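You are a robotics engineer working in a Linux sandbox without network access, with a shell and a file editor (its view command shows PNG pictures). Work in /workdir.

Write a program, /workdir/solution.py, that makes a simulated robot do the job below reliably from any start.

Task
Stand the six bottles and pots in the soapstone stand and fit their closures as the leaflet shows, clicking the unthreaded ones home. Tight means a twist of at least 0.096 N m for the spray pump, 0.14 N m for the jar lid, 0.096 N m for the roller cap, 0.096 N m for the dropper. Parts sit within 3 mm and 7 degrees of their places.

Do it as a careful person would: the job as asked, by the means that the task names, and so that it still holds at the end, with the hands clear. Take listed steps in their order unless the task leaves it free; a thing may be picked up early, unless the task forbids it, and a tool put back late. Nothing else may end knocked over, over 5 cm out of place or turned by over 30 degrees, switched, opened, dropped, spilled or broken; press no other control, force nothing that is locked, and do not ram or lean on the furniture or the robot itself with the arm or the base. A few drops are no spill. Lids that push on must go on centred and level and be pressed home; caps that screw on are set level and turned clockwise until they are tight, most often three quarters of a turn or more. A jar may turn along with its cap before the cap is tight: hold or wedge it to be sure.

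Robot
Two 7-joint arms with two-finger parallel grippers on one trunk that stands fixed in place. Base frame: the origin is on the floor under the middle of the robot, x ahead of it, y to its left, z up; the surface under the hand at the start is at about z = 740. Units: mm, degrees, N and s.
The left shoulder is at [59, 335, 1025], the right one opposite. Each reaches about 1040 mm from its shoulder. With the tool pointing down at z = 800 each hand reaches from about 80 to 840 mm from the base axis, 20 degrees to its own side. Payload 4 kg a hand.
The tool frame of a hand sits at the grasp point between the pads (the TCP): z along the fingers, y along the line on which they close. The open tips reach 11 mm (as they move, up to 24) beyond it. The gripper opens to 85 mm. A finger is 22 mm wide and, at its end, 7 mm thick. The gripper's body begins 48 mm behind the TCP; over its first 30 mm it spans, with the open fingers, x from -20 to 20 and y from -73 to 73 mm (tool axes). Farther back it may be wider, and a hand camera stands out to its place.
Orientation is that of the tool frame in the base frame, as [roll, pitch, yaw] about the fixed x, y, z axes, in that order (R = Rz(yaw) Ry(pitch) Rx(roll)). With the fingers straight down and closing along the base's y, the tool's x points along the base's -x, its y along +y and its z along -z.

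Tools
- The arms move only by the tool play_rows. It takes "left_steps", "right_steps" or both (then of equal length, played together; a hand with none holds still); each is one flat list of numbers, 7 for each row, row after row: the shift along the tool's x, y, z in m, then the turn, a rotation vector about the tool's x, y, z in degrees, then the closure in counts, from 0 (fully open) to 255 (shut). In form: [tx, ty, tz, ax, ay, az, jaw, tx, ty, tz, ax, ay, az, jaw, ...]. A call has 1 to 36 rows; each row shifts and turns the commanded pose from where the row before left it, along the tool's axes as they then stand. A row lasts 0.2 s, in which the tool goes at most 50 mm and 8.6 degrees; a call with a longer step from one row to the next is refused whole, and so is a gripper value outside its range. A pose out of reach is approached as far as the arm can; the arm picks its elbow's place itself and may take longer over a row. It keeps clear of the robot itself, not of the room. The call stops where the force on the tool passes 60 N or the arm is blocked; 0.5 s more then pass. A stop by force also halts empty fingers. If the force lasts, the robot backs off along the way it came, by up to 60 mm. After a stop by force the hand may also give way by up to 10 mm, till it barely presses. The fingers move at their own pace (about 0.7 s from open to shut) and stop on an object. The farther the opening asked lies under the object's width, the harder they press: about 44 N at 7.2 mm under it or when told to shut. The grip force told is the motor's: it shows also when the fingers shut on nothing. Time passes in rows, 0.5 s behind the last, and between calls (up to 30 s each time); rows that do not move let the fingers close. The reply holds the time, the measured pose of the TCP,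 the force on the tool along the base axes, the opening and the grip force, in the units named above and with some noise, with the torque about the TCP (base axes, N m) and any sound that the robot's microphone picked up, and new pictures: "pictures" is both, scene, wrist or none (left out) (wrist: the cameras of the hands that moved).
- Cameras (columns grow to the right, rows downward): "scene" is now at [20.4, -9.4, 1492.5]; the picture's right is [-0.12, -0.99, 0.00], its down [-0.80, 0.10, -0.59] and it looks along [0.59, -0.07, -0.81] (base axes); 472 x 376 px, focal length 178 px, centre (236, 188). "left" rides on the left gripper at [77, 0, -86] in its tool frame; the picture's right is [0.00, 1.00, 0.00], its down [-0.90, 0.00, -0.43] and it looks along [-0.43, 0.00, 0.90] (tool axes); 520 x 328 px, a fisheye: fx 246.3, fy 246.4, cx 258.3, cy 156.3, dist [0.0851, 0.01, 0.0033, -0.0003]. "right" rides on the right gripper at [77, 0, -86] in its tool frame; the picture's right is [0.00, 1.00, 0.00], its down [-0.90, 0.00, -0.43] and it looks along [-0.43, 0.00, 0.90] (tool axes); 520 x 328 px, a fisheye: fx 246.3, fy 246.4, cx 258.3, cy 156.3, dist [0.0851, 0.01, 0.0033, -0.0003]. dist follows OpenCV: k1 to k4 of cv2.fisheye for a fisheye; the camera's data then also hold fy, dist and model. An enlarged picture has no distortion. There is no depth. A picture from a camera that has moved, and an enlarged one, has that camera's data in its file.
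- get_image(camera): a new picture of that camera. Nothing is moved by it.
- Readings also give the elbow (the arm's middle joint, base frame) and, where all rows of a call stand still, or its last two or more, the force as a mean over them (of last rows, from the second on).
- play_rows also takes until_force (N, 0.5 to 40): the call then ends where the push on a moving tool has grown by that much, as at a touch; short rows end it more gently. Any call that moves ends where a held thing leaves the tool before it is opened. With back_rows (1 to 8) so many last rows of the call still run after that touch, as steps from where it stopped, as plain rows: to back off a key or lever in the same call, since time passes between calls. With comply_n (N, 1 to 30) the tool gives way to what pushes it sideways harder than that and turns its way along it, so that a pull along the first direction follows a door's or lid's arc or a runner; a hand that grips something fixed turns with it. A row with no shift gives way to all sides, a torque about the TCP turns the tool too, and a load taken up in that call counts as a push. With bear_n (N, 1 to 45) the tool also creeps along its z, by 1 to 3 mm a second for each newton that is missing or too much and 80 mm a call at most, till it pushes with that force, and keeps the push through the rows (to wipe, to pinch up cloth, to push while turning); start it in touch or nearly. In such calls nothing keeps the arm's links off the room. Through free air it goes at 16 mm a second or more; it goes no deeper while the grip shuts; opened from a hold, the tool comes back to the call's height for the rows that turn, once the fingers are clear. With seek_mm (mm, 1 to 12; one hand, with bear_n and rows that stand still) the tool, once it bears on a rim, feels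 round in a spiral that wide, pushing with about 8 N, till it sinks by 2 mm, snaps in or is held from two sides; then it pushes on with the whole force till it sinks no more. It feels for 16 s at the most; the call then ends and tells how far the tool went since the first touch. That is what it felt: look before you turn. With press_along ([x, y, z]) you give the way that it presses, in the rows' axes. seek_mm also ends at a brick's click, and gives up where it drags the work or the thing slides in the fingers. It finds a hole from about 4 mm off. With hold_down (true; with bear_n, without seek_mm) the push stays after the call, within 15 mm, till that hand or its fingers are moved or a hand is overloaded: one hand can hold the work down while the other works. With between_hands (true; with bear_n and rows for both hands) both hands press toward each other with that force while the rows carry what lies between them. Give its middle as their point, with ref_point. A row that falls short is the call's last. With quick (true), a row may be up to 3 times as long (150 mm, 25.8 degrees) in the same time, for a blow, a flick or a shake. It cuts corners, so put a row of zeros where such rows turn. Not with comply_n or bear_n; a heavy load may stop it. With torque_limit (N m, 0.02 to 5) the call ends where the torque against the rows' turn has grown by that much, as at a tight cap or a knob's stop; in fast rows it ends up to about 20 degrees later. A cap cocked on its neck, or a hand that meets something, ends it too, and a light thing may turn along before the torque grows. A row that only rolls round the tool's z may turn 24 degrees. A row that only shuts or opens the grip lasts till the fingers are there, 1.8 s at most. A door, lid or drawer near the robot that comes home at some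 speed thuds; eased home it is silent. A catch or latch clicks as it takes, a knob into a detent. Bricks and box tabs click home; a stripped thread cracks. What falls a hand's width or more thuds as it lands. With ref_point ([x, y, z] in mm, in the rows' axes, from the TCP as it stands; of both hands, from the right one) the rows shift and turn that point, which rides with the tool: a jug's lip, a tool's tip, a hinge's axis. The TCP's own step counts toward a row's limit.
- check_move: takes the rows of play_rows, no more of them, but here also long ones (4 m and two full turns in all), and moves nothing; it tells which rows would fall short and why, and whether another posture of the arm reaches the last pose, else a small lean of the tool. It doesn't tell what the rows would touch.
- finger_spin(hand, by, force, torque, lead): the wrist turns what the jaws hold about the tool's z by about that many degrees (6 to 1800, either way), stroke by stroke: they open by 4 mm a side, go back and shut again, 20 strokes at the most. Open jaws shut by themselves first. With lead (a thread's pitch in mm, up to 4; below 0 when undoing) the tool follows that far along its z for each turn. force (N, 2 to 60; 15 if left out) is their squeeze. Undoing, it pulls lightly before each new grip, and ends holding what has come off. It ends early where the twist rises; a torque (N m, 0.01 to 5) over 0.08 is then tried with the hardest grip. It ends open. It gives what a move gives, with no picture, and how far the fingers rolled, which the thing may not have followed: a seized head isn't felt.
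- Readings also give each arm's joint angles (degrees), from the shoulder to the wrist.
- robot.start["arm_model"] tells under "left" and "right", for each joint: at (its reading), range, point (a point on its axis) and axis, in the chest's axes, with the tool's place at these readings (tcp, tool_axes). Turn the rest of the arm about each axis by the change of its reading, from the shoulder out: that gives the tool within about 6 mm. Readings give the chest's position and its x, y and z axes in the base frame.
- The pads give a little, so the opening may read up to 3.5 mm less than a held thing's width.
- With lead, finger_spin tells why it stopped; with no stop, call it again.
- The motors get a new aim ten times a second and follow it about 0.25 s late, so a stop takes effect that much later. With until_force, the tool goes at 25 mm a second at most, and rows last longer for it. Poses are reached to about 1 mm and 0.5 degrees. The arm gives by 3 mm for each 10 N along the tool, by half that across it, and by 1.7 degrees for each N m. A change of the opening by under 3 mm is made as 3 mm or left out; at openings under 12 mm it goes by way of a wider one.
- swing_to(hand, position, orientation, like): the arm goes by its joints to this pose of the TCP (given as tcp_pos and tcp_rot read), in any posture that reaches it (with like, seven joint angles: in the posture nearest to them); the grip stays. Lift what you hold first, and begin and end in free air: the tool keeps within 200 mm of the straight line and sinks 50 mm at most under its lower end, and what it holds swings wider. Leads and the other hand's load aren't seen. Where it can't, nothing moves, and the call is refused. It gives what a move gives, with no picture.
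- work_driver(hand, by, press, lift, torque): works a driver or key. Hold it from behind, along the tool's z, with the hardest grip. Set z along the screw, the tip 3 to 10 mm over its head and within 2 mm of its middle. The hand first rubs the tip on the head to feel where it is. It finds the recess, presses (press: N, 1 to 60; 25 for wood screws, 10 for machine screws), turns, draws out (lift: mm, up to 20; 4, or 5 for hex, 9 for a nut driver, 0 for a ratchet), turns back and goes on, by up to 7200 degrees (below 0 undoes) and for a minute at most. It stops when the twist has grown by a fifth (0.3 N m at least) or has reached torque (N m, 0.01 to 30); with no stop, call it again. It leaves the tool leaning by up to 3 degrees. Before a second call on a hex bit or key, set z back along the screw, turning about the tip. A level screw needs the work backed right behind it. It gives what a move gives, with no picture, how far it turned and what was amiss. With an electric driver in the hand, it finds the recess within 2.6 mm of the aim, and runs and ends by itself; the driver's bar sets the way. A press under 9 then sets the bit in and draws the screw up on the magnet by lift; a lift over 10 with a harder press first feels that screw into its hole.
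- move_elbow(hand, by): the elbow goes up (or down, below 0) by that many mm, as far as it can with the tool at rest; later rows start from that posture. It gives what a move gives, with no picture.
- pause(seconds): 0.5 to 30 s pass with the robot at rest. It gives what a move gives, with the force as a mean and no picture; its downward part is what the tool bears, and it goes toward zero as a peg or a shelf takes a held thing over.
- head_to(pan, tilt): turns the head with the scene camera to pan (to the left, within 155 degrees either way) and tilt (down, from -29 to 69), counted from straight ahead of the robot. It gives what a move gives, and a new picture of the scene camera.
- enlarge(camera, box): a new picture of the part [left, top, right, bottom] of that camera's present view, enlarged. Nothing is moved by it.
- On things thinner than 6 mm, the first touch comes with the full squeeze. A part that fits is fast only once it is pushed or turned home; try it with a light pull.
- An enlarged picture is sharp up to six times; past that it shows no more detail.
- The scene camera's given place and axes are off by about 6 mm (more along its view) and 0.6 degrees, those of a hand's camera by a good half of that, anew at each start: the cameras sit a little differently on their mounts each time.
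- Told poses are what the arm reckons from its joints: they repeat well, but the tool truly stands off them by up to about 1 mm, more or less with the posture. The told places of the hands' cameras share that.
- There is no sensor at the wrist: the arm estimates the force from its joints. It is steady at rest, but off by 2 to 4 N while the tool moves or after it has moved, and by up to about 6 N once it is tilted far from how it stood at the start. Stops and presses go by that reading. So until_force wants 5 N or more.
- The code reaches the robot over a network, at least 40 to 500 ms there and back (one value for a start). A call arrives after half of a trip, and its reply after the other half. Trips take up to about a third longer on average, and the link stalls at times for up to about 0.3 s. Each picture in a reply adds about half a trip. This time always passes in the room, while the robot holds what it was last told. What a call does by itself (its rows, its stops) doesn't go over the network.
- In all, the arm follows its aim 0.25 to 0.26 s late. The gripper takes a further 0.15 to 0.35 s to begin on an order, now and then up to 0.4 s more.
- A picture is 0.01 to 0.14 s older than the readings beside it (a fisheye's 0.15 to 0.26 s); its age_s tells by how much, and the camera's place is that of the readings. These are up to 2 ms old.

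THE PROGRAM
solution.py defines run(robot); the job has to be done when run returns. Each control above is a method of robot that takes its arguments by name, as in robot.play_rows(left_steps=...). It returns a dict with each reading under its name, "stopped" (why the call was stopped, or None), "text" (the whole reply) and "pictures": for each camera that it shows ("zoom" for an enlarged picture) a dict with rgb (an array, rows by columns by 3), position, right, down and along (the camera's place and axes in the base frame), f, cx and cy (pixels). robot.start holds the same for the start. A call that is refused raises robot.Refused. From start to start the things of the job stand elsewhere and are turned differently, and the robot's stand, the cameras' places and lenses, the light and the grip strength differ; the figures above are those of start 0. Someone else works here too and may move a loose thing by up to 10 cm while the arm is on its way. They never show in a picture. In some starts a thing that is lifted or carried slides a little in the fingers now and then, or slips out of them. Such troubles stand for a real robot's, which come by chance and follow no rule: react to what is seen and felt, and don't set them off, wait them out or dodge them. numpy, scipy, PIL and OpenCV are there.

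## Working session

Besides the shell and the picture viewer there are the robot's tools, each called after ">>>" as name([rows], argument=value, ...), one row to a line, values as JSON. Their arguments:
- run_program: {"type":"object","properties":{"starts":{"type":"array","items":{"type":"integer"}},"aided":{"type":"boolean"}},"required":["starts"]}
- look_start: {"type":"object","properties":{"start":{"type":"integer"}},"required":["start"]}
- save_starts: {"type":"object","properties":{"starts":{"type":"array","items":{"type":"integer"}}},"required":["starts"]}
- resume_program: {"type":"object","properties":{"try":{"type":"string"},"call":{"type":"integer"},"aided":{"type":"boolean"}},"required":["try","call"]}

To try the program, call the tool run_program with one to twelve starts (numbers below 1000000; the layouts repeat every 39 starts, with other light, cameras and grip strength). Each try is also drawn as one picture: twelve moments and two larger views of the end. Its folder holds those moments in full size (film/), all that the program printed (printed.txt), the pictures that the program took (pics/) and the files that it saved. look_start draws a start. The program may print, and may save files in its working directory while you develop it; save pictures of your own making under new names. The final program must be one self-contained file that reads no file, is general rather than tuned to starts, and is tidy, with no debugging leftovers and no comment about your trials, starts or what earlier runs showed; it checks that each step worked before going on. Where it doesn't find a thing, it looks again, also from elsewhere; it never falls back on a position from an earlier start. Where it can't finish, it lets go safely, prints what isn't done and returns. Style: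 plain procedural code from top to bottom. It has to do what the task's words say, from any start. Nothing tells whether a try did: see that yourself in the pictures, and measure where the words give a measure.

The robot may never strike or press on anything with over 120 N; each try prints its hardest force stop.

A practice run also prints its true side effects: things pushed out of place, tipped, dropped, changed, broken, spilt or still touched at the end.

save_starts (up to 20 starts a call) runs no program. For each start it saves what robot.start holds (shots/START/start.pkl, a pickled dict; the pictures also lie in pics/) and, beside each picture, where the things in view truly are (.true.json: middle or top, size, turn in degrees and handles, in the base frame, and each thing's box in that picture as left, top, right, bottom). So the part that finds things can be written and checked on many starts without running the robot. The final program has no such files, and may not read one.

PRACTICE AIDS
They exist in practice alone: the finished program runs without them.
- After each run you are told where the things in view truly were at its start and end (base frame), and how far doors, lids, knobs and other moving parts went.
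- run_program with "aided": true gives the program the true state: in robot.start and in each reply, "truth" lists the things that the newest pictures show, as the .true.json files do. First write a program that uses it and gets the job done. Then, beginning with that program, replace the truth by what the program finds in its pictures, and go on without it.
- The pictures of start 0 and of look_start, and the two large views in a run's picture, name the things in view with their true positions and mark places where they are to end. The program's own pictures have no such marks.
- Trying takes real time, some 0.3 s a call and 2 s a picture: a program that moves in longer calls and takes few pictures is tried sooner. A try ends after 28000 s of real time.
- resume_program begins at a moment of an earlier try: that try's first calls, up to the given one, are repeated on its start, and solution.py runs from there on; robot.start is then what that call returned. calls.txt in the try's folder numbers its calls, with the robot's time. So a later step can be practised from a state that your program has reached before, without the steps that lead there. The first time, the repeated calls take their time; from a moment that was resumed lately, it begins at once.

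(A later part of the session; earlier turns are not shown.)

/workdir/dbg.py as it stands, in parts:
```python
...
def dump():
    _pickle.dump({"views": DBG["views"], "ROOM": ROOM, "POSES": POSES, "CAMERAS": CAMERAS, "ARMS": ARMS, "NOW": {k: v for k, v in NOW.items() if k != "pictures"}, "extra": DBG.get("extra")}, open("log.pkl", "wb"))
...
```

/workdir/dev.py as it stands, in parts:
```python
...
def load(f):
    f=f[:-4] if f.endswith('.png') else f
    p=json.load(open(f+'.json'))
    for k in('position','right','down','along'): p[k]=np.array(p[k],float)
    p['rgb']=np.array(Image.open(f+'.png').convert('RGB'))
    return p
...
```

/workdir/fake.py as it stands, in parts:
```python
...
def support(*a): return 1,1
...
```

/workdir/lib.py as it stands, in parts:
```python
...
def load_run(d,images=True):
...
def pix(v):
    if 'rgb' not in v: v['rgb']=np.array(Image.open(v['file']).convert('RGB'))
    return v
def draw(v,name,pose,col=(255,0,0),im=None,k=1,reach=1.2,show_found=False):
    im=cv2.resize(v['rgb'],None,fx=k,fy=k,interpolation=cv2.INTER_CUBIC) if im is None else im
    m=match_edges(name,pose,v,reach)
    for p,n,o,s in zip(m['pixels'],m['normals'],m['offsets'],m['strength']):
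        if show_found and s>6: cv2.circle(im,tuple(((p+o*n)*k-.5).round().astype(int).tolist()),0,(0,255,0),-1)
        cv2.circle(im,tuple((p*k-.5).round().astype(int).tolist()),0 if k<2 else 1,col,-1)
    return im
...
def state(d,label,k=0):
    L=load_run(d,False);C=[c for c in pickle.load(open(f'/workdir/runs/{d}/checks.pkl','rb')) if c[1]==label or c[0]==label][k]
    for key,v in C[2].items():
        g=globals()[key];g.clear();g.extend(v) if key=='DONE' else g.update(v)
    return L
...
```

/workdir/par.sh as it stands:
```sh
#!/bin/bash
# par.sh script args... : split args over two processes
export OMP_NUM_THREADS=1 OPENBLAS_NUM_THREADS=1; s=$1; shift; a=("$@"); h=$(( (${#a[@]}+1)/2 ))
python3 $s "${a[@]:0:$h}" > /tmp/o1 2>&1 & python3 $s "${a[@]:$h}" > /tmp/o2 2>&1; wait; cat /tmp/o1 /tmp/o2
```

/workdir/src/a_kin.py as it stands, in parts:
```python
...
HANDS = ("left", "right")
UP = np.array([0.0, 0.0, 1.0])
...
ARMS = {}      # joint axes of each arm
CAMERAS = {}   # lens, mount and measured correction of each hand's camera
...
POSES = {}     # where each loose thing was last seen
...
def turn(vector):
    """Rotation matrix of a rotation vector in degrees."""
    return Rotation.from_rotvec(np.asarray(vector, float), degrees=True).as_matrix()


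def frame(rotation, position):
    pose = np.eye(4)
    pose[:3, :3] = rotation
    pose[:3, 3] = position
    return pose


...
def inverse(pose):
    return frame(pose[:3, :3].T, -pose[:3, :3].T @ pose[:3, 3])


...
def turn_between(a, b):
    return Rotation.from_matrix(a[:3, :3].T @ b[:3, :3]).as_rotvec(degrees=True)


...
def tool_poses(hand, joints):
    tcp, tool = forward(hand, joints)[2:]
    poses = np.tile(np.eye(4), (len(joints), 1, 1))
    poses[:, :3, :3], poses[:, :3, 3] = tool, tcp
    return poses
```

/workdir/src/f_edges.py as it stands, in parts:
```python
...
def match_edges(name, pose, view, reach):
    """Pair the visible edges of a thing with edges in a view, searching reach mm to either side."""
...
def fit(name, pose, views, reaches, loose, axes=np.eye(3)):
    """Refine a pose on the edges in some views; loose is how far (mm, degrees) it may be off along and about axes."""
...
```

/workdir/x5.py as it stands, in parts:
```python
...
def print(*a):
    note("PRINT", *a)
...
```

```bash
cd /workdir && cat > t96.py <<'E'
exec(open('lib.py').read())
import os
for d in sorted(glob.glob('runs/02[1467]_start*')):
    d=d[5:]
    if not os.path.exists(f'runs/{d}/log.pkl'): continue
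    L=pickle.load(open(f'runs/{d}/log.pkl','rb'))
    print(d,*[np.r_[L['CAMERAS'][h]['fix'][:3,3],turn_between(np.eye(4),L['CAMERAS'][h]['fix'])] for h in HANDS])
E
python3 t96.py | tail -26; cat > t97.py <<'E'
exec(open('lib.py').read())
d=sys.argv[1]
L=load_run(d,False);V=[pix(v) for v in L['views'][:70] if v['tag']=='survey' and v['hand']]
state(d,'begin almond oil bottle');st=POSES['stand'];print(st[:3,3],turn_between(np.eye(4),st))
POSES.clear();POSES['stand']=st
ims=[]
for h in HANDS:
    for v in [v for v in V if v['hand']==h][:31]:
        seen=match_edges('stand',st,v,2)['seen']
        if seen<.7: continue
        p=fit('stand',st,[v],(6,4,3,2,1.5,1),(10,10,10,2,2,2))
        print(h,v['n'],round(seen,2),np.round(support('stand',st,[v])[0],2),np.round(support('stand',p,[v])[0],2),p[:3,3]-st[:3,3],turn_between(st,p),v['rgb'].shape,v['joints'].round())
        if h=='right': ims.append(cv2.resize(draw(v,'stand',st),(330,250)))
ims+= [ims[0]*0]*(-len(ims)%4)
Image.fromarray(np.vstack([np.hstack(ims[i:i+4]) for i in range(0,len(ims),4)])).save('/tmp/a.png')
E
python3 t97.py 027_start96
```

```text
024_start37 [ 0.03  0.2   3.11 -0.15  0.12 -0.23] [-2.89  0.01  0.73 -0.16  0.24 -0.  ]
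024_start38 [0.53 0.43 0.56 0.01 0.   0.1 ] [-0.43  0.93 -3.58  0.22 -0.31 -0.12]
026_start42 [ 1.08  0.82 -5.73 -0.21 -0.03 -0.03] [-2.53 -1.15 -3.07  0.46 -0.02  0.24]
026_start43 [ 1.05 -0.83  6.88 -0.   -0.21  0.23] [ 0.87 -0.05  3.51 -0.11 -0.07  0.16]
026_start49 [ 2.6  -0.21  5.39  0.56 -0.14 -0.06] [ 0.03  0.14 -2.23  0.28  0.06  0.43]
026_start59 [-2.18 -1.5   4.75  0.2   0.49  0.14] [ 0.85 -0.66 -3.39  0.16  0.31 -0.16]
026_start61 [ 4.33  5.21 -1.82  0.05  0.19 -0.31] [-2.55  2.64 -6.99  0.13  0.35  0.28]
026_start63 [-1.8  -1.82  0.74  0.26 -0.44  0.22] [ 3.28  3.63  4.29 -0.1  -0.14  0.03]
026_start65 [ 0.19  0.36 -2.12  0.1  -0.23 -0.09] [-1.82 -1.68  5.98 -0.03  0.02 -0.06]
026_start68 [-0.99 -2.03 -4.02  0.25  0.27  0.11] [-4.83 -0.65  5.49 -0.05 -0.    0.14]
026_start70 [ 2.35  0.1  -2.58  0.09 -0.11 -0.3 ] [ 0.47 -1.56  7.93 -0.52 -0.09  0.12]
026_start74 [ 2.03 -2.22  1.64  0.29  0.13  0.15] [-1.13  1.99 -1.26  0.05  0.05 -0.33]
026_start76 [ 1.91 -3.32  2.99  0.22 -0.21 -0.36] [ 2.14 -1.47  1.75  0.13 -0.13  0.05]
026_start77 [-0.71 -2.22  6.27 -0.2  -0.34  0.11] [-0.81  1.99  5.32  0.08  0.18  0.25]
027_start102 [ 0.2  -1.19  0.6   0.3  -0.01  0.15] [ 0.89  0.39  6.29 -0.24 -0.15  0.01]
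027_start116 [-1.22  1.52 -0.28 -0.14 -0.12 -0.15] [ 0.67 -1.34  9.82  0.17 -0.12 -0.14]
027_start79 [-0.26  2.09  8.3  -0.29 -0.31  0.02] [-0.04 -1.37  3.19 -0.39  0.14 -0.06]
027_start84 [ 2.77  3.01  3.15  0.29  0.27 -0.22] [ 0.99 -0.75 -3.43  0.42 -0.08  0.31]
027_start85 [ 1.22 -0.78  2.63 -0.15  0.05 -0.15] [ 3.02 -3.81  1.1   0.1  -0.15  0.12]
027_start87 [-3.32  1.69  4.93 -0.14  0.09 -0.17] [ 0.52 -1.17 -2.44 -0.07  0.09 -0.04]
027_start89 [ 1.71 -1.84  0.57  0.26  0.3   0.4 ] [ 1.83 -1.38 -2.85 -0.03  0.08  0.38]
027_start91 [ 3.03  2.83 -2.82 -0.5  -0.1  -0.15] [-1.62 -2.38  4.82 -0.1   0.26 -0.07]
027_start92 [ 0.63 -2.43 -7.13 -0.13  0.26 -0.12] [-0.16 -2.   -0.   -0.46  0.18 -0.09]
027_start94 [-1.78 -2.01  4.49  0.   -0.09 -0.03] [ 1.84 -0.17  0.63  0.04 -0.06 -0.16]
027_start95 [-1.63 -3.21 -0.96  0.12 -0.11 -0.  ] [-0.95 -2.69 -0.05 -0.22 -0.02 -0.45]
027_start96 [-0.41  0.73 -7.03 -0.14 -0.39 -0.23] [-1.13  1.21  4.03 -0.1   0.24  0.34]
[ 621.97 -108.16  763.01] [  0.     0.   -89.49]
left 9 1.0 0.08 0.87 [ 5.74 -2.48 -5.74] [ 0.37  0.06 -0.26] (520, 520, 3) [  30.   40.    1.   63.  -10.   72. -116.]
left 14 0.87 0.14 0.86 [ 7.02 -1.75 -5.11] [-0.14 -0.19 -0.64] (520, 520, 3) [  34.   56.  -47.   90.  100.   74. -122.]
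left 19 0.99 0.16 0.87 [ 1.94 -2.18 -5.69] [ 0.24 -0.42 -0.45] (520, 520, 3) [31. 46. -1. 51.  1. 64. -2.]
left 23 0.85 0.27 0.84 [ 2.98 -5.3  -5.55] [-0.36 -0.24 -0.72] (520, 520, 3) [ 26.  26.  -2. 116.  74. -25. -49.]
left 30 0.85 0.28 0.84 [ 0.41 -3.56 -4.5 ] [-0.1  -0.08 -0.63] (520, 520, 3) [  6.  60.  -3.  44. -49.  75.  96.]
left 33 1.0 0.23 0.86 [-0.37  0.55 -6.54] [-0.67  0.09 -0.5 ] (520, 520, 3) [ 30.  52.   6.  37. -25.  92.  94.]
left 36 0.99 0.28 0.88 [ 5.84  2.45 -5.57] [-0.26  0.53 -0.25] (520, 520, 3) [ 36.  56. -21.  47.  26.  73. 126.]
right 88 0.99 0.35 0.89 [-0.16 -3.54  2.13] [-0.12  0.01  0.25] (520, 520, 3) [  8.  28.   1.  84. -11.  66. -92.]
right 91 0.99 0.16 0.87 [ 4.63 -2.44  2.49] [ 0.19  0.25 -0.07] (520, 520, 3) [ 12.  62.  -8.  30.   0.  95. -47.]
right 94 0.99 0.13 0.83 [ 3.04 -0.89  4.13] [ 0.44 -0.18  0.29] (520, 520, 3) [ 36.  45.   3.  51.  17.  75. -67.]
right 97 0.99 0.25 0.83 [-0.77  1.07  4.09] [0.25 0.02 0.21] (520, 520, 3) [  8.  40.  -1.  61. -16.  67.  56.]
right 100 1.0 0.43 0.85 [0.52 3.44 2.5 ] [-0.51 -0.34  0.06] (520, 520, 3) [32. 55.  5. 45.  4. 85. 60.]
right 103 0.87 0.09 0.86 [-2.81  1.19  3.36] [-0.49  0.23  0.56] (520, 520, 3) [-18.  38.  -2.  91. -48.  76. 129.]
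right 106 1.0 0.19 0.87 [-3.47  2.18  1.91] [-0.65 -0.57  0.25] (520, 520, 3) [ 31.  24.   0.  92.  10.  60. 114.]
```

```bash
cd /workdir && cat > t97.py <<'E'
exec(open('lib.py').read())
d=sys.argv[1]
L=load_run(d,False);V=[pix(v) for v in L['views'][:70] if v['tag']=='survey' and v['hand']]
state(d,'begin almond oil bottle');st=POSES['stand'];print(st[:3,3],turn_between(np.eye(4),st))
POSES.clear();POSES['stand']=st
ims=[]
for h in HANDS:
    for v in [v for v in V if v['hand']==h][:31]:
        v['pose']=v['told']@CAMERAS[h]['fix']
        seen=match_edges('stand',st,v,2)['seen']
        if seen<.7: continue
        p=fit('stand',st,[v],(6,4,3,2,1.5,1),(10,10,10,2,2,2))
        print(h,v['n'],round(seen,2),np.round(support('stand',st,[v])[0],2),np.round(support('stand',p,[v])[0],2),p[:3,3]-st[:3,3],turn_between(st,p),v['f'].round(),v['joints'].round())
        if h=='right': ims.append(cv2.resize(draw(v,'stand',st),(330,250)))
ims+= [ims[0]*0]*(-len(ims)%4)
Image.fromarray(np.vstack([np.hstack(ims[i:i+4]) for i in range(0,len(ims),4)])).save('/tmp/a.png')
E
sed -i 's/v\[.f.\].round()/round(v["f"])/' t97.py; python3 t97.py 027_start96; sed -n 12,34p runs/027_start96/notes.txt | cut -c1-170; grep -h " stand " runs/027_start96/notes.txt | cut -c1-120|head -20
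```

```text
[ 621.97 -108.16  763.01] [  0.     0.   -89.49]
left 9 0.99 0.46 0.87 [3.03 0.24 0.38] [-0.08 -0.08 -0.29] 676 [  30.   40.    1.   63.  -10.   72. -116.]
left 14 0.88 0.4 0.87 [2.79 0.3  0.78] [-0.26  0.07 -0.26] 402 [  34.   56.  -47.   90.  100.   74. -122.]
left 19 0.97 0.42 0.87 [2.73 0.43 0.9 ] [ 0.31 -0.01 -0.25] 511 [31. 46. -1. 51.  1. 64. -2.]
left 23 0.85 0.42 0.85 [2.9  0.15 0.39] [-0.21 -0.02 -0.37] 526 [ 26.  26.  -2. 116.  74. -25. -49.]
left 30 0.84 0.4 0.84 [3.09 0.07 0.68] [ 0.14  0.03 -0.26] 623 [  6.  60.  -3.  44. -49.  75.  96.]
left 33 1.0 0.42 0.85 [2.59 0.17 1.  ] [-0.28  0.02 -0.3 ] 500 [ 30.  52.   6.  37. -25.  92.  94.]
left 36 0.99 0.38 0.88 [2.93 0.25 0.86] [-0.13  0.08 -0.28] 370 [ 36.  56. -21.  47.  26.  73. 126.]
right 88 0.99 0.71 0.89 [-0.49  0.11 -0.61] [-0.5   0.11  0.12] 676 [  8.  28.   1.  84. -11.  66. -92.]
right 91 0.99 0.44 0.87 [ 1.43 -0.56  0.22] [-0.09 -0.03 -0.2 ] 378 [ 12.  62.  -8.  30.   0.  95. -47.]
right 94 0.99 0.68 0.83 [0.61 0.16 0.7 ] [ 0.23 -0.36 -0.02] 511 [ 36.  45.   3.  51.  17.  75. -67.]
right 97 0.99 0.41 0.83 [-1.37 -0.61 -0.14] [ 0.43 -0.19 -0.1 ] 499 [  8.  40.  -1.  61. -16.  67.  56.]
right 100 1.0 0.59 0.85 [ 0.5  -0.25  0.19] [-0.13 -0.45 -0.07] 530 [32. 55.  5. 45.  4. 85. 60.]
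right 103 0.89 0.42 0.87 [-2.56  0.59 -0.76] [-0.43  0.08  0.16] 619 [-18.  38.  -2.  91. -48.  76. 129.]
right 106 1.0 0.73 0.87 [0.15 0.44 0.24] [-0.36 -0.29  0.12] 509 [ 31.  24.   0.  92.  10.  60. 114.]
333 468s v138 plan almond oil bottle r c0.9 w32 pl13 pick0 put0 tipz17 None
339 479s v139 last look almond oil bottle 0.54 [ 1.23 -0.   -0.13] [-0.05 -0.18 -0.03]
340 482s v139 arrive [-0.16 -0.22  0.89] [-0.09 -0.09  0.13]
341 484s v139 grip almond oil bottle 32.00 32.00 18.90 (-0.20 -0.20 1.20)
344 486s v140 hold almond oil bottle 0.31 0.31 [-0.08 -0.61  0.04] [-0.42  0.07  0.01] 32.00
350 497s v141 hold almond oil bottle 0.19 0.19 [ 0.72 -0.39  0.5 ] [-0.28  0.13 -0.  ] 32.00
350 497s v141 seat almond oil bottle (0.89 0.18) [-0.47  0.87  0.02] [-0.   -0.    0.07]
352 502s v141 down [ 0.94 -0.45 -0.98] [-0.8 -0.7  1.5] 32.00 False
352 502s v141 CHECKPOINT down almond oil bottle
363 516s v144 seated almond oil bottle 0.38 (0.59 0.03 0.37) -1.08
363 516s v144 label almond oil bottle [0.72 0.06  nan 0.32]
363 516s v144 CHECKPOINT begin roller bottle
375 531s v148 inspect roller bottle 0.42 <[507.4 106.3 753.1] t90.0> (0.26 0.42)
375 531s v148 plan roller bottle None r c6.9 w26 pl13 pick50 put40 tipz25
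382 547s v149 last look roller bottle 0.07 [-0.27  0.52 -0.2 ] [-0.08 -0.1  -0.  ]
382 547s v149 SETBACK roller bottle the roller bottle is not where it was
382 547s v149 PRINT Setback: the roller bottle is not where it was.
393 570s v152 stand 0.58 <[ 621.4 -108.9  763.3] t0.0> <[ 621.5 -107.3  763. ] t0.0>
438 611s v174 board (0.47 5.45) (0.46 5.45) [0.18 0.06 0.04] [ 0.   -0.   -0.04]
438 611s v174 CHECKPOINT begin roller bottle
450 649s v178 inspect roller bottle 0.64 <[511.4 107.3 753.5] t90.0> (0.64 0.64)
450 649s v178 plan roller bottle None l c7.8 w26 pl13 pick30 put60 tipz14
455 664s v179 last look roller bottle 0.57 [ 0.06  0.17 -0.04] [-0.01  0.01 -0.  ]
393 570s v152 stand 0.58 <[ 621.4 -108.9  763.3] t0.0> <[ 621.5 -107.3  763. ] t0.0>
1087 1720s v340 stand 0.65 <[ 623.5 -109.1  763.1] t0.0> <[ 625.  -107.7  763.1] t0.0>
1190 1848s v375 stand 0.64 <[ 622.4 -108.6  763.2] t0.0> <[ 625.  -107.7  763.1] t0.0>
1582 2299s v551 stand 0.62 <[ 620.8 -108.6  763. ] t0.0> <[ 622.4 -108.6  763.2] t0.0>
1689 2495s v572 stand 0.58 <[ 623.1 -108.6  763.1] t0.0> <[ 622.4 -108.6  763.2] t0.0>
2021 2898s v726 stand 0.61 <[ 620.7 -108.4  763.1] t0.0> <[ 622.4 -108.6  763.2] t0.0>
2352 3311s v877 stand 0.57 <[ 620.4 -108.3  763.1] t0.0> <[ 622.4 -108.6  763.2] t0.0>
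2548 3681s v943 stand 0.59 <[ 622.8 -109.   763.2] t0.0> <[ 622.4 -108.6  763.2] t0.0>
2913 4164s v1105 stand 0.66 <[ 620.9 -108.5  763. ] t0.0> <[ 622.4 -108.6  763.2] t0.0>
3279 4641s v1267 stand 0.55 <[ 620.7 -108.6  763.1] t0.0> <[ 622.4 -108.6  763.2] t0.0>
3688 5166s v1430 stand 0.63 <[ 620.8 -108.6  763. ] t0.0> <[ 622.4 -108.6  763.2] t0.0>
4013 5560s v1580 stand 0.62 <[ 620.7 -108.5  763.1] t0.0> <[ 622.4 -108.6  763.2] t0.0>
4337 5936s v1730 stand 0.57 <[ 620.7 -108.7  763. ] t0.0> <[ 622.4 -108.6  763.2] t0.0>
4812 6710s v1921 stand 0.63 <[ 620.8 -108.5  763.1] t0.0> <[ 622.4 -108.6  763.2] t0.0>
5523 7727s v2224 stand 0.60 <[ 620.9 -108.7  763.1] t0.0> <[ 622.4 -108.6  763.2] t0.0>
6009 8504s v2424 stand 0.60 <[ 620.6 -108.7  763. ] t0.0> <[ 622.4 -108.6  763.2] t0.0>
```

```bash
cd /workdir && sed -n 1,164p src/a_kin.py | grep -n -A14 -E "^def (learn_arms|chain|forward|arm_|joint)" | head -90; cat src/d_camera.py
```

```text
77:def learn_arms(start):
78-    chest = np.array(start["chest position"], float)
79-    axes = np.array(start["chest axes"], float)
80-    for hand in HANDS:
81-        model = start["arm_model"][hand]
82-        ARMS[hand] = {"at": np.array(model["at"], float), "range": np.array(model["range"], float),
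83-                      "point": np.array(model["point"]) @ axes + chest,
84-                      "axis": unit(np.array(model["axis"]) @ axes),
85-                      "tcp": np.array(model["tcp"]) @ axes + chest,
86-                      "tool": (np.array(model["tool_axes"]) @ axes).T}
87-
88-
89:def forward(hand, joints):
90-    """Joint points, joint axes, TCP and tool axes for a batch of joint readings."""
91-    arm = ARMS[hand]
92-    count = len(joints)
93-    rotation = np.tile(np.eye(3), (count, 1, 1))
94-    shift = np.zeros((count, 3))
95-    points, axes = np.zeros((count, 7, 3)), np.zeros((count, 7, 3))
96-    change = np.radians(joints - arm["at"])
97-    for i in range(7):
98-        x, y, z = arm["axis"][i]
99-        cross = np.array([[0, -z, y], [z, 0, -x], [-y, x, 0]])
100-        points[:, i] = rotation @ arm["point"][i] + shift
101-        axes[:, i] = rotation @ arm["axis"][i]
102-        angle = change[:, i, None, None]
103-        rotation = rotation @ (np.eye(3) + np.sin(angle) * cross + (1 - np.cos(angle)) * (cross @ cross))
--
154:def joint_room(hand, joints):
155-    """Degrees left to the nearest joint limit."""
156-    low, high = ARMS[hand]["range"].T
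157-    return np.minimum(joints - low, high - joints).min(axis=-1)
158-
159-
160-def tool_poses(hand, joints):
161-    tcp, tool = forward(hand, joints)[2:]
162-    poses = np.tile(np.eye(4), (len(joints), 1, 1))
163-    poses[:, :3, :3], poses[:, :3, 3] = tool, tcp
164-    return poses


def camera_pose(picture):
    left, _, right = np.linalg.svd(np.stack([picture["right"], picture["down"], picture["along"]], axis=1))
    return frame(left @ right, picture["position"])


def learn_cameras(start):
    for hand in HANDS:
        picture = start["pictures"][hand]
        CAMERAS[hand] = {"mount": inverse(tool(hand)) @ camera_pose(picture), "fix": np.eye(4),
                         "f": np.array([picture["f"], picture["fy"]]), "dist": np.array(picture["dist"], float),
                         "centre": np.array([picture["cx"], picture["cy"]]), "size": picture["rgb"].shape[1::-1]}


def make_view(picture, hand=None):
    view = {"rgb": picture["rgb"], "f": picture["f"], "centre": np.array([picture["cx"], picture["cy"]]),
            "told": camera_pose(picture), "pose": camera_pose(picture), "hand": hand}
    if hand:
        view.update(pose=view["told"] @ CAMERAS[hand]["fix"], tool=tool(hand), opening=width(hand),
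                    held=HELD.get(hand))
    return view


def project(view, points):
    local = (points - view["pose"][:3, 3]) @ view["pose"][:3, :3]
    return view["centre"] + view["f"] * local[..., :2] / np.maximum(local[..., 2:], 1)


def inside(view, pixels, border=2):
    return ((pixels > border) & (pixels < np.array(view["rgb"].shape[1::-1]) - border)).all(axis=-1)


def sample(image, pixels, border=cv2.BORDER_REPLICATE):
    """The image's values at an array of pixel places."""
    flat = (pixels.reshape(-1, 2) - 0.5).astype(np.float32)
    grid = np.concatenate([flat, np.zeros((1024 - len(flat) % 1024, 2), np.float32)]).reshape(-1, 1024, 2)
    values = cv2.remap(image, grid, None, cv2.INTER_LINEAR, borderMode=border)
    return values.reshape((-1,) + image.shape[2:])[:len(flat)].reshape(pixels.shape[:-1] + image.shape[2:])


def snap(hand, box):
    return make_view(call("enlarge", camera=hand, box=[int(round(x)) for x in box])["pictures"]["zoom"], hand)


def lens_pixels(hand, points):
    """Where the hand's camera shows points that are given in the tool frame."""
    camera = CAMERAS[hand]
    local = placed(inverse(camera["mount"] @ camera["fix"]), points)
    angle = np.arctan2(np.linalg.norm(local[..., :2], axis=-1), local[..., 2])
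    bent = angle * np.polyval([*camera["dist"][::-1], 1], angle ** 2)
    return camera["centre"] + camera["f"] * unit(local[..., :2]) * bent[..., None]


def photograph(hand, points):
    """An enlarged picture of the hand's camera that just takes in some points."""
    camera = CAMERAS[hand]
    pixels = lens_pixels(hand, placed(inverse(tool(hand)), points))
    half = np.clip(np.ptp(pixels, axis=0).max() / 2, 36, 150)
    middle = np.clip((pixels.min(axis=0) + pixels.max(axis=0)) / 2, half + 1, np.array(camera["size"]) - half - 1)
    return snap(hand, [*(middle - half), *(middle + half)])


def settle():
    call("pause", seconds=0.5)


def ball(centre, radius):
    return centre + radius * np.r_[np.eye(3), -np.eye(3)]


def viewpoint(hand, target, distance, yaw, lean):
    """The tool pose at which the camera faces a target from some distance."""
    camera = frame(hand_down(yaw, lean), [0, 0, 0]) @ CAMERAS[hand]["mount"]
    return frame(hand_down(yaw, lean), target - distance * camera[:3, 2] - camera[:3, 3])


def colours(view):
    """Brightness and two colour differences, a little smoothed, in sixteenths."""
    if "colours" not in view:
        mix = np.array([[0.3, 0.4, 0.3], [0.9, -0.9, 0], [0.45, 0.45, -0.9]], np.float32)
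        view["colours"] = cv2.GaussianBlur(view["rgb"].astype(np.float32) @ (16 * mix.T), (0, 0), 0.8).astype(np.int16)
        RECENT.append(view)
        if len(RECENT) > 10:
            del RECENT.pop(0)["colours"]
    return view["colours"]


def tint(rgb):
    """Log ratios red to green and blue to green."""
    logs = np.log(np.asarray(rgb, np.float32) + 6)
    return logs[..., [0, 2]] - logs[..., 1:2]
```

```bash
cd /workdir && cat > t98.py <<'E'
exec(open('lib.py').read())
import os
for d in sys.argv[1:]:
    L=load_run(d,False);V=[v for v in L['views'][:70] if v['tag']=='survey' and v['hand']]
    state(d,'begin almond oil bottle');st=POSES['stand']
    POSES.clear();POSES['stand']=st;out={}
    for h in HANDS:
        out[h]=[]
        for v in [v for v in V if v['hand']==h][:31]:
            v['pose']=v['told']@CAMERAS[h]['fix']
            if match_edges('stand',st,pix(v),2)['seen']<.7: continue
            p=fit('stand',st,[v],(6,4,3,2,1.5,1),(10,10,10,2,2,2))
            if support('stand',p,[v])[0]>.6: out[h].append(dict(told=v['told'],tool=v['tool'],seen=inverse(v['pose'])@p,joints=v['joints'],res=np.r_[p[:3,3]-st[:3,3],turn_between(st,p)]))
    pickle.dump((out,st,dict(CAMERAS),dict(ARMS)),open(f'/tmp/cal_{d}.pkl','wb'))
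    print(d,st[:3,3],*[(np.array([o['res'] for o in out[h]]).mean(0)[:3],np.array([o['res'] for o in out[h]]).std(0)[:3]) for h in HANDS])
E
./par.sh t98.py $(cd runs; ls -d 026_* 027_*) | sed 's/array//g'
```

```text
026_start42 [ 660.54 -112.6   762.35] (([0.03, 2.51, 1.65]), ([0.13, 0.16, 0.13])) (([-0.04,  0.03,  0.06]), ([0.08, 0.17, 0.37]))
026_start43 [ 578.78 -100.86  762.6 ] (([-0.36, -0.36,  1.3 ]), ([0.19, 0.08, 0.17])) (([ 0.  , -0.01, -0.03]), ([0.15, 0.3 , 0.31]))
026_start49 [643.   -65.07 762.48] (([-0.16, -1.51,  1.27]), ([0.15, 0.25, 0.47])) (([-0.01, -0.01, -0.01]), ([0.11, 0.19, 0.28]))
026_start59 [ 669.36 -109.52  762.61] (([-1.17, -0.26,  1.13]), ([0.2 , 0.16, 0.19])) (([ 0.  , -0.02, -0.  ]), ([0.11, 0.22, 0.36]))
026_start61 [514.6  -68.82 762.92] (([-2.49, -0.44,  0.81]), ([0.24, 0.15, 0.2 ])) (([ 0.  ,  0.  , -0.01]), ([0.2 , 0.15, 0.21]))
026_start63 [571.85  -0.7  761.04] (([ 1.06, -0.8 ,  2.58]), ([0.19, 0.18, 0.18])) (([-0.01, -0.02,  0.01]), ([0.31, 0.29, 0.27]))
026_start65 [549.58 -90.18 762.91] (([-0.32, -0.29,  0.94]), ([0.14, 0.1 , 0.38])) (([-0.  ,  0.  , -0.01]), ([0.15, 0.11, 0.23]))
026_start68 [ 566.07 -117.36  763.43] (([0.53, 0.86, 0.3 ]), ([0.14, 0.16, 0.21])) (([0.  , 0.  , 0.01]), ([0.16, 0.12, 0.22]))
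026_start70 [ 524.1  -114.79  762.83] (([-0.44, -0.58,  0.99]), ([0.23, 0.28, 0.27])) (([0., 0., 0.]), ([0.18, 0.11, 0.19]))
026_start74 [545.78 -87.62 762.97] (([-0.32,  0.65,  0.87]), ([0.11, 0.11, 0.15])) (([0.01, 0.  , 0.  ]), ([0.23, 0.08, 0.16]))
026_start76 [ 579.17 -117.64  762.91] (([-0.13,  0.59,  1.2 ]), ([0.08, 0.06, 0.16])) (([ 0.02, -0.01, -0.06]), ([0.15, 0.18, 0.37]))
026_start77 [632.71 -62.37 763.07] (([-1.59, -0.02,  1.66]), ([0.39, 0.27, 0.25])) (([-0.  , -0.  ,  0.01]), ([0.06, 0.06, 0.07]))
027_start102 [571.59  -1.78 763.27] (([-0.15,  0.12,  0.44]), ([0.1 , 0.09, 0.27])) (([ 0., -0., -0.]), ([0.15, 0.11, 0.23]))
027_start116 [631.88 -61.82 763.13] (([-0.81,  1.53,  1.21]), ([0.28, 0.2 , 0.19])) (([ 0., -0., -0.]), ([0.07, 0.06, 0.17]))
027_start79 [ 587.83 -124.66  762.86] (([0.88, 0.16, 1.11]), ([0.11, 0.1 , 0.09])) (([ 0., -0., -0.]), ([0.17, 0.11, 0.08]))
027_start84 [ 649.84 -122.99  762.44] (([ 0.47, -0.34,  1.3 ]), ([0.15, 0.16, 0.11])) (([ 0.02, -0.  ,  0.  ]), ([0.35, 0.17, 0.14]))
027_start85 [ 575.81 -105.27  762.66] (([-0.41, -1.26,  1.41]), ([0.24, 0.25, 0.07])) (([ 0.  ,  0.01, -0.01]), ([0.12, 0.1 , 0.2 ]))
027_start87 [557.7  -80.41 762.97] (([-0.47,  0.62,  1.08]), ([0.09, 0.15, 0.2 ])) (([-0.01,  0.  , -0.01]), ([0.17, 0.16, 0.27]))
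027_start89 [ 518.28 -143.35  762.91] (([-0.64,  0.19,  1.1 ]), ([0.09, 0.08, 0.1 ])) (([-0.  ,  0.  , -0.02]), ([0.24, 0.17, 0.24]))
027_start91 [ 531.91 -105.13  762.92] (([-0.48, -1.36,  0.34]), ([0.17, 0.23, 0.18])) (([-0.03, -0.02,  0.03]), ([0.15, 0.12, 0.12]))
027_start92 [ 592.3  -129.12  762.54] (([-0.06, -0.93,  1.58]), ([0.2 , 0.14, 0.16])) (([-0., -0., -0.]), ([0.11, 0.13, 0.18]))
027_start94 [ 513.25 -128.55  763.11] (([1.34, 1.06, 0.56]), ([0.27, 0.23, 0.32])) (([ 0.03,  0.03, -0.02]), ([0.13, 0.23, 0.21]))
027_start95 [ 578.04 -102.84  763.04] (([0.14, 0.7 , 1.72]), ([0.21, 0.08, 0.21])) (([ 0.  , -0.  , -0.01]), ([0.07, 0.16, 0.23]))
027_start96 [ 621.97 -108.16  763.01] (([2.87, 0.23, 0.71]), ([0.16, 0.11, 0.23])) (([-0.25, -0.02, -0.02]), ([1.25, 0.44, 0.48]))
```

```bash
cd /workdir && cat > t99.py <<'E'
exec(open('lib.py').read())
def solve(S,st,h,sig):
    def errs(x,raw=False):
        fix=frame(turn(x[3:6]),x[:3]);stand=st@frame(turn(UP*x[9]),x[6:9])
        e=[x[:6]/[2.5,2.5,5,.35,.35,.35],x[10:]/sig];R=[]
        J=np.array([s['joints'] for s in S]);A=tool_poses(h,J);B=tool_poses(h,J+x[10:])
        for s,a,b in zip(S,A,B):
            pose=b@inverse(a)@s['told']@fix@s['seen']
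            R.append(np.r_[pose[:3,3]-stand[:3,3],turn_between(stand,pose)]);e+=[R[-1]/[.2,.2,.3,.15,.15,.07]]
        return np.array(R) if raw else np.concatenate(e)
    x=optimize.least_squares(errs,np.zeros(17),loss='soft_l1',f_scale=1.5).x
    return x,errs(x,True),(st@frame(turn(UP*x[9]),x[6:9]))[:3,3]
for d in sys.argv[1:]:
    out,st,C,A=pickle.load(open(f'/tmp/cal_{d}.pkl','rb'));ARMS.update(A)
    for h in HANDS:
        for sig in (1e-4,.05,.3):
            x,R,p=solve(out[h],st,h,sig);print(d,h,sig,'rms',R.std(0),'stand',p,'dq',x[10:],'fix',x[:6])
E
python3 t99.py 027_start96 026_start61 026_start42;  grep -E "^(8[5-9]|9[0-9]|10[0-6]) " runs/027_start96/trace.txt | cut -c1-200
```

```text
027_start96 left 0.0001 rms [0.15 0.09 0.23 0.2  0.05 0.04] stand [ 624.82 -107.9   763.82] dq [-0. -0.  0. -0.  0.  0. -0.] fix [-0.41  0.63 -7.12 -0.16 -0.39 -0.26]
027_start96 left 0.05 rms [0.14 0.08 0.24 0.2  0.05 0.04] stand [ 625.17 -107.92  764.15] dq [ 0.   -0.02  0.01 -0.02  0.01  0.01 -0.  ] fix [-0.44  0.64 -7.05 -0.16 -0.38 -0.29]
027_start96 left 0.3 rms [0.14 0.07 0.24 0.2  0.05 0.04] stand [ 625.39 -107.96  764.5 ] dq [-0.   -0.05  0.01 -0.03  0.01  0.01 -0.06] fix [-0.37  0.63 -7.   -0.16 -0.41 -0.25]
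027_start96 right 0.0001 rms [1.27 0.34 0.53 0.35 0.19 0.13] stand [ 622.1  -108.19  763.08] dq [ 0. -0. -0. -0. -0. -0. -0.] fix [-1.09  1.3   4.01 -0.09  0.21  0.49]
027_start96 right 0.05 rms [0.18 0.21 0.16 0.31 0.17 0.05] stand [ 623.66 -107.71  761.94] dq [-0.   -0.05  0.25 -0.07 -0.34 -0.06 -0.  ] fix [-0.67  0.24  6.02 -0.11  0.23  0.35]
027_start96 right 0.3 rms [0.1  0.12 0.18 0.31 0.17 0.05] stand [ 624.43 -108.57  762.38] dq [-0.   -0.15  0.39 -0.06 -0.4  -0.05 -0.07] fix [-0.65 -0.06  6.44 -0.13  0.25  0.24]
026_start61 left 0.0001 rms [0.23 0.14 0.18 0.05 0.06 0.02] stand [512.13 -69.26 763.76] dq [-0. -0.  0. -0.  0. -0. -0.] fix [ 4.28  5.14 -1.84  0.03  0.2  -0.35]
026_start61 left 0.05 rms [0.09 0.06 0.08 0.05 0.05 0.02] stand [513.2  -69.42 763.99] dq [ 0.   -0.06  0.01 -0.04  0.05 -0.03 -0.01] fix [ 4.38  4.88 -1.32  0.03  0.18 -0.31]
026_start61 left 0.3 rms [0.07 0.06 0.07 0.05 0.05 0.02] stand [513.4  -69.43 764.39] dq [ 0.   -0.11  0.02 -0.04  0.06 -0.03 -0.12] fix [ 4.54  4.84 -1.26  0.03  0.13 -0.21]
026_start61 right 0.0001 rms [0.19 0.12 0.24 0.12 0.1  0.03] stand [514.58 -68.81 762.98] dq [ 0.  0.  0.  0.  0.  0. -0.] fix [-2.58  2.58 -7.05  0.12  0.35  0.23]
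026_start61 right 0.05 rms [0.06 0.07 0.16 0.11 0.09 0.02] stand [514.4  -69.41 762.9 ] dq [-0.    0.01  0.01  0.03  0.06 -0.   -0.  ] fix [-2.62  2.76 -7.31  0.14  0.36  0.24]
026_start61 right 0.3 rms [0.03 0.06 0.14 0.11 0.09 0.02] stand [514.24 -69.49 762.7 ] dq [-0.    0.    0.    0.08  0.07 -0.03 -0.01] fix [-2.64  2.79 -7.31  0.15  0.36  0.25]
026_start42 left 0.0001 rms [0.12 0.16 0.14 0.1  0.05 0.03] stand [ 660.56 -110.07  764.04] dq [ 0. -0. -0. -0. -0. -0. -0.] fix [ 1.07  0.85 -5.77 -0.21 -0.03 -0.02]
026_start42 left 0.05 rms [0.04 0.06 0.1  0.1  0.02 0.02] stand [ 661.22 -110.48  764.02] dq [ 0.   -0.04  0.02 -0.03 -0.03 -0.03 -0.  ] fix [ 1.06  0.53 -5.08 -0.23 -0.02 -0.08]
026_start42 left 0.3 rms [0.05 0.06 0.11 0.1  0.02 0.02] stand [ 661.59 -110.32  764.33] dq [-0.   -0.08  0.05 -0.02 -0.04 -0.04 -0.02] fix [ 1.07  0.45 -4.88 -0.23 -0.03 -0.08]
026_start42 right 0.0001 rms [0.08 0.17 0.37 0.18 0.06 0.02] stand [ 660.51 -112.57  762.39] dq [-0. -0. -0. -0. -0. -0. -0.] fix [-2.51 -1.26 -3.05  0.45 -0.02  0.25]
026_start42 right 0.05 rms [0.1  0.1  0.23 0.19 0.06 0.02] stand [ 660.34 -111.76  762.64] dq [-0.   -0.02 -0.08 -0.    0.01 -0.01 -0.  ] fix [-2.55 -1.37 -3.08  0.43 -0.02  0.24]
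026_start42 right 0.3 rms [0.06 0.08 0.2  0.2  0.06 0.02] stand [ 660.17 -111.15  762.99] dq [-0.   -0.05 -0.16  0.01  0.04 -0.01 -0.07] fix [-2.62 -1.46 -3.15  0.41  0.01  0.17]
85 132.5 play l  [ 249.   324.2 1120. ] F[ 0.9 -0.5 -1.3] w85.0/85 g0.0 J[  7. -10.   4. 103.   0.  97.  -2.]  
86 139.8 swin r  [ 545.9 -214.4  969.3] F[-0.9 -1.   1.1] w85.0/85 g0.1 J[  8.  28.   1.  84. -11.  66. -92.]  
89 143.2 play r  [ 677.2 -136.6  903.4] F[ 1.  -0.4  1.7] w85.0/85 g0.0 J[ 12.  63.  -8.  30.   0.  95. -46.]  
92 146.5 play r  [656.2 -33.2 994.3] F[-0.6 -0.2  1.2] w85.0/85 g0.1 J[ 36.  45.   3.  51.  17.  75. -67.]  
95 155.5 swin r  [ 688.4 -156.9  995. ] F[ 0.5 -1.2  1. ] w85.0/85 g0.1 J[  8.  40.  -1.  61. -16.  67.  56.]  
98 158.7 play r  [622.7 -47.4 904.3] F[-0.5 -0.2 -0.1] w85.0/85 g0.1 J[32. 55.  5. 45.  4. 85. 60.]  
101 164.1 swin r  [ 543.6 -233.1  958.7] F[ 0.4 -0.8  1.9] w85.0/85 g0.0 J[-18.  38.  -2.  91. -48.  76. 129.]  
104 168.1 play r  [ 493.  -124.4  968.9] F[-1.2 -1.5  0.5] w85.0/85 g0.1 J[ 31.  24.   0.  92.  11.  60. 114.]  
```

```bash
cd /workdir && cat src/c_motion.py
```

```text
def call(control, **arguments):
    try:
        reply = getattr(LINK["robot"], control)(**arguments)
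    except LINK["robot"].Refused as refusal:
        raise Setback(f"{control} was refused: {refusal}")
    NOW.update(reply)
    if any(line.startswith("heard") and ("snap" in line or "click" in line) for line in reply["text"].splitlines()):
        LINK["clicked"] = True
    return reply


def tool(hand):
    return frame(Rotation.from_euler("xyz", NOW[hand + "_tcp_rot"], degrees=True).as_matrix(), NOW[hand + "_tcp_pos"])


def angles(hand):
    return np.array(NOW[hand + "_joint angles"], float)


def width(hand):
    return float(np.clip(NOW[hand + "_gripper_width"], 0, 85))


def force_on(hand):
    return np.array(NOW[hand + "_wrist_force"], float)


def other(hand):
    return HANDS[hand == "left"]


def note_berth(hand):
    """Note where an arm stands, with a wide berth round it for the other arm to keep away from."""
    points = forward(hand, angles(hand)[None])[0][0]
    corners = [*points[[1, 3, 5]], tool(hand)[:3, 3]]
    rows = ROOM["berths"][hand] = []
    for start, end, radius in zip(corners[:-1], corners[1:], (85, 85, 125)):
        axes = Rotation.align_vectors([end - start], [UP])[0].as_matrix()
        rows.append(prism(frame(axes, start), radius, radius, -60, np.linalg.norm(end - start) + 45, radius))


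def obstacles(hand=None, skip=()):
    """All that is in the way, with the other arm at its rest if a hand is named."""
    rows = [row for name, row in ROOM["fixtures"].items() if name not in skip] + (ROOM["berths"][other(hand)] if hand else [])
    for name, pose in POSES.items():
        if name not in skip:
            rows += part_prisms(name, pose)
    return np.array(rows)


def towel_rounds():
    return np.array([ROOM["fixtures"][name] for name in TOWEL["rounds"] if name in ROOM["fixtures"]]).reshape(-1, 16)


def part_clusters(name, pose):
    skin = PARTS[name]["skin"]
    thirds = np.array_split(skin[np.argsort(skin[:, 2], kind="stable")], 3)
    return placed(pose, [third[np.linspace(0, len(third) - 1, 152).astype(int)] for third in thirds])


def hand_clusters(opening, held=None):
    """Clusters of points on a hand and on what it holds, in the tool frame."""
    return np.concatenate([hand_points(opening), part_clusters(*held)]) if held else hand_points(opening)


def carried(hand):
    return hand_clusters(width(hand), HELD.get(hand))


def arm_gaps(hand, joints, prisms):
    balls = arm_balls(hand, joints)
    prisms = prisms[prisms[:, 12:15].max(axis=1) > 25]
    gaps = prism_distance(balls.reshape(-1, 3), prisms).min(axis=0).reshape(len(joints), -1)
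    return gaps.min(axis=1) - 50


def path_gaps(hand, joints, clusters, prisms, slack=0.0):
    """How far the hand with its load, and the arm with some slack, keep from the prisms in each posture."""
    gaps = nearest(tool_poses(hand, joints), clusters, prisms).min(axis=1)
    return np.minimum(gaps, arm_gaps(hand, joints, prisms) - 8 + slack)


def best_postures(hand, poses, near, prisms):
    """For each tool pose the handiest joint angles and a cost, which is infinite out of reach."""
    poses = np.asarray(poses)
    best, cost = np.zeros((len(poses), 7)), np.full(len(poses), np.inf)
    for swivel in (0, 22, -22, 45, -45, 70, -70):
        todo = np.nonzero(cost > abs(swivel) / 30)[0]
        for joints, room in zip(*postures(hand, poses[todo], swivel)) if len(todo) else ():
            gap = np.full(len(todo), -1.0)
            if (room > 6).any():
                gap[room > 6] = arm_gaps(hand, joints[room > 6], prisms)
            price = (abs(swivel) / 30 + np.abs(joints - near).max(axis=1) / 120 + np.maximum(0, 20 - room) / 7
                     + np.maximum(0, 45 - gap) / 12 + np.maximum(0, 20 - np.abs(joints[:, 5])) / 12
                     + np.maximum(0, 32 - joints[:, 3]) / 6)
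            better = (gap > 20) & (joints[:, 3] > 18) & (price < cost[todo])
            best[todo[better]], cost[todo[better]] = joints[better], price[better]
    return best, cost


def between(start, end, step=10.0, angle=4.0):
    """Poses along the straight way from start to end, both included."""
    twist, shift = turn_between(start, end), end[:3, 3] - start[:3, 3]
    count = int(max(1, np.ceil(np.linalg.norm(shift) / step), np.ceil(np.linalg.norm(twist) / angle)))
    return np.array([frame(start[:3, :3] @ turn(twist * share), start[:3, 3] + shift * share)
                     for share in np.linspace(0, 1, count + 1)])


def follow(hand, joints, start, end):
    """The joint angles that rows from start to end will pass through, or None where the arm can't follow."""
    path = [np.asarray(joints, float)]
    least = min(2, joint_room(hand, path[0]) - 1.5)
    poses = between(start, end, 12, 5)
    fastest = 4.5 + np.linalg.norm(turn_between(poses[0], poses[1]))
    for pose in poses[1:]:
        joints, miss = solve_joints(hand, pose[None], path[-1][None], 6)
        if miss[0] > 1 or joint_room(hand, joints[0]) < least or joints[0, 3] < min(12, path[0][3] - 1) \
                or abs(joints[0, 4] - path[-1][4]) > fastest:
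            return None
        path.append(joints[0])


def play(hand, rows, **options):
    """Play rows of shift (mm) and turn (degrees); returns the last reply."""
    counts = int(round(np.clip(255 * (1 - JAWS[hand] / 85), 0, 255)))
    for at in range(0, len(rows), 36):
        steps = [float(x) for row in rows[at:at + 36] for x in (*np.divide(row[:3], 1000), *row[3:], counts)]
        reply = call("play_rows", **{hand + "_steps": steps}, **options)
        if reply["stopped"]:
            break
    return reply


def rows_between(start, end, step, angle):
    poses = between(start, end, step, angle)
    return [[*(inverse(a) @ b)[:3, 3], *turn_between(a, b)] for a, b in zip(poses[:-1], poses[1:])]


def check_arrival(hand, goal, reply):
    if reply["stopped"] or np.linalg.norm(tool(hand)[:3, 3] - goal[:3, 3]) > 4 or \
            np.linalg.norm(turn_between(tool(hand), goal)) > 3:
        raise Setback(f"the {hand} hand did not get there: {reply['stopped']}")


def glide(hand, goal, step=40.0, angle=8.0):
    """Go straight to a pose; an arm that starts under strain needs a second go."""
    reply = play(hand, rows_between(tool(hand), goal, step, angle))
    if not reply["stopped"] and np.linalg.norm(tool(hand)[:3, 3] - goal[:3, 3]) > 2:
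        reply = play(hand, rows_between(tool(hand), goal, min(step, 10), angle))
    check_arrival(hand, goal, reply)


def feel(hand, goal, force, step=4.0):
    """Go straight toward a goal until something is touched; returns how far short of it the hand is left, at ease."""
    way = unit((goal - tool(hand))[:3, 3])
    stopped = play(hand, rows_between(tool(hand), goal, step, 2), until_force=force)["stopped"]
    short = float(way @ (goal - tool(hand))[:3, 3])
    if not stopped and short > 1.5:
        play(hand, [[*-way @ tool(hand)[:3, :3] * short / 2, 0, 0, 0]] * 2)
    return short


def set_jaws(hand, opening):
    JAWS[hand] = opening
    return play(hand, [np.zeros(6)])


def swing(hand, joints, goal):
    """Go by the joints, in pieces so short that the robot takes them and the arm keeps to the way that was checked."""
    start, done = angles(hand), 0.0
    longest = [36] * 6 + [75] if hand in HELD else [70] * 6 + [360]
    piece = 1 / (int((np.abs(joints - start) / longest).max()) + 1)
    while done < 0.999:
        like = start + (done + piece) * (joints - start)
        pose = goal if done + piece > 0.999 else tool_poses(hand, like[None])[0]
        try:
            reply = call("swing_to", hand=hand, position=pose[:3, 3].tolist(), like=like.tolist(),
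                         orientation=Rotation.from_matrix(pose[:3, :3]).as_euler("xyz", True).tolist())
        except Setback:
            note("REFUSED", angles(hand), like, list(HELD))
            if piece * np.abs(joints - start).max() < 6:
                raise
            piece /= 2
            continue
        check_arrival(hand, pose, reply)
        done += piece


def joint_line(hand, start, end):
    coarse = tool_poses(hand, np.linspace(start, end, 9))[:, :3, 3]
    length = np.linalg.norm(np.diff(coarse, axis=0), axis=1).sum() + 2.5 * np.abs(end - start).max()
    return np.linspace(start, end, int(length / 12) + 2)


def route(hand, start, goal, clusters, prisms):
    """Legs (pose, joint angles or None for a straight line) from one (pose, joint angles) to another, or None.

    A part in the hand may slide, so it gets more room where there is more."""
    def gap(path):
        return -1.0 if path is None else path_gaps(hand, path, clusters, prisms, slack).min()

    def climb(pose, joints, height, margin):
        for slant in ([0, 0, 1], [0, 0.6, 1], [0, -0.6, 1], [-0.6, 0, 1], [-0.5, 0.5, 1], [-0.5, -0.5, 1]):
            top = shifted(pose, np.multiply(slant, max(0, height - pose[2, 3])))
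            path = follow(hand, joints, pose, top)
            if path is not None and gap(path) >= min(margin, 12):
                return top, path[-1]
        return None

    slack, ample = max(0, 23 - arm_gaps(hand, start[1][None], prisms)[0]), 28 if hand in HELD else 12
    margins = [gap(joints[None]) - 1.5 for _, joints in (start, goal)]
    straight = follow(hand, start[1], start[0], goal[0]) if np.abs(goal[1] - start[1]).max() < 60 else None
    direct = straight is not None and np.abs(straight[-1] - goal[1]).max() < 14
    if direct and gap(straight) > max(min(*margins, ample), 5):
        return [(goal[0], None)]
    legs = [(goal[0], None)] if direct and gap(straight) > 12 else None
    for rise in (0, 50, 110, 180, 260):
        tops = [climb(*end, min(start[0][2, 3], goal[0][2, 3]) + rise, margin) for end, margin in zip((start, goal), margins)]
        if not all(tops):
            break
        room = gap(joint_line(hand, tops[0][1], tops[1][1]))
        if room > (ample if legs else 12):
            legs = [(tops[0][0], None), tops[1], (goal[0], None)]
        if room > ample:
            break
    return legs


def free_way(hand, start, goal, clusters, prisms):
    """A route that leads clear of everything, by way of a stop high up if need be; or None."""
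    legs = route(hand, start, goal, clusters, prisms)
    side = 1 if hand == "left" else -1
    for pose in [frame(hand_down(yaw), [420, side * y, 1080]) for y in (130, 260) for yaw in (0, 90, -90)]:
        if legs is None:
            stop = pose, postures(hand, pose[None], 0)[0][0, 0]
            last = route(hand, stop, goal, clusters, prisms)
            first = last and route(hand, start, stop, clusters, prisms)
            legs = first and first + last
    return legs


def travel(hand, goal, posture=None):
    """Bring the hand to a pose in free air without touching anything."""
    prisms = obstacles(hand)
    if posture is None:
        posture, cost = (row[0] for row in best_postures(hand, [goal], angles(hand), prisms))
        if not np.isfinite(cost):
            raise Setback(f"the {hand} hand can't reach {goal[:3, 3].round()}")
    legs = free_way(hand, (tool(hand), angles(hand)), (goal, posture), carried(hand), prisms)
    if legs is None:
        raise Setback(f"the {hand} hand has no free way to {goal[:3, 3].round()}")
    for pose, joints in legs:
        if joints is not None:
            swing(hand, joints, pose)
        elif hand in HELD and pose[2, 3] < min(tool(hand)[2, 3] - 5, ROOM["top"] + 200):
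            if feel(hand, pose, 16, 5) > 12:
                raise Setback(f"the {HELD[hand][0]} met something on its way")
        elif np.linalg.norm(pose[:3, 3] - tool(hand)[:3, 3]) > 2 or np.linalg.norm(turn_between(pose, tool(hand))) > 1:
            glide(hand, pose)


def rest(hand):
    """Take an arm out of the way, to its own side."""
    goal = frame(hand_down(0, -10), REST[hand])
    if np.linalg.norm(tool(hand)[:3, 3] - goal[:3, 3]) > 20:
        travel(hand, goal)
        note_berth(hand)


def engage(hand):
    """Make room for a hand to work."""
    rest(other(hand))
```

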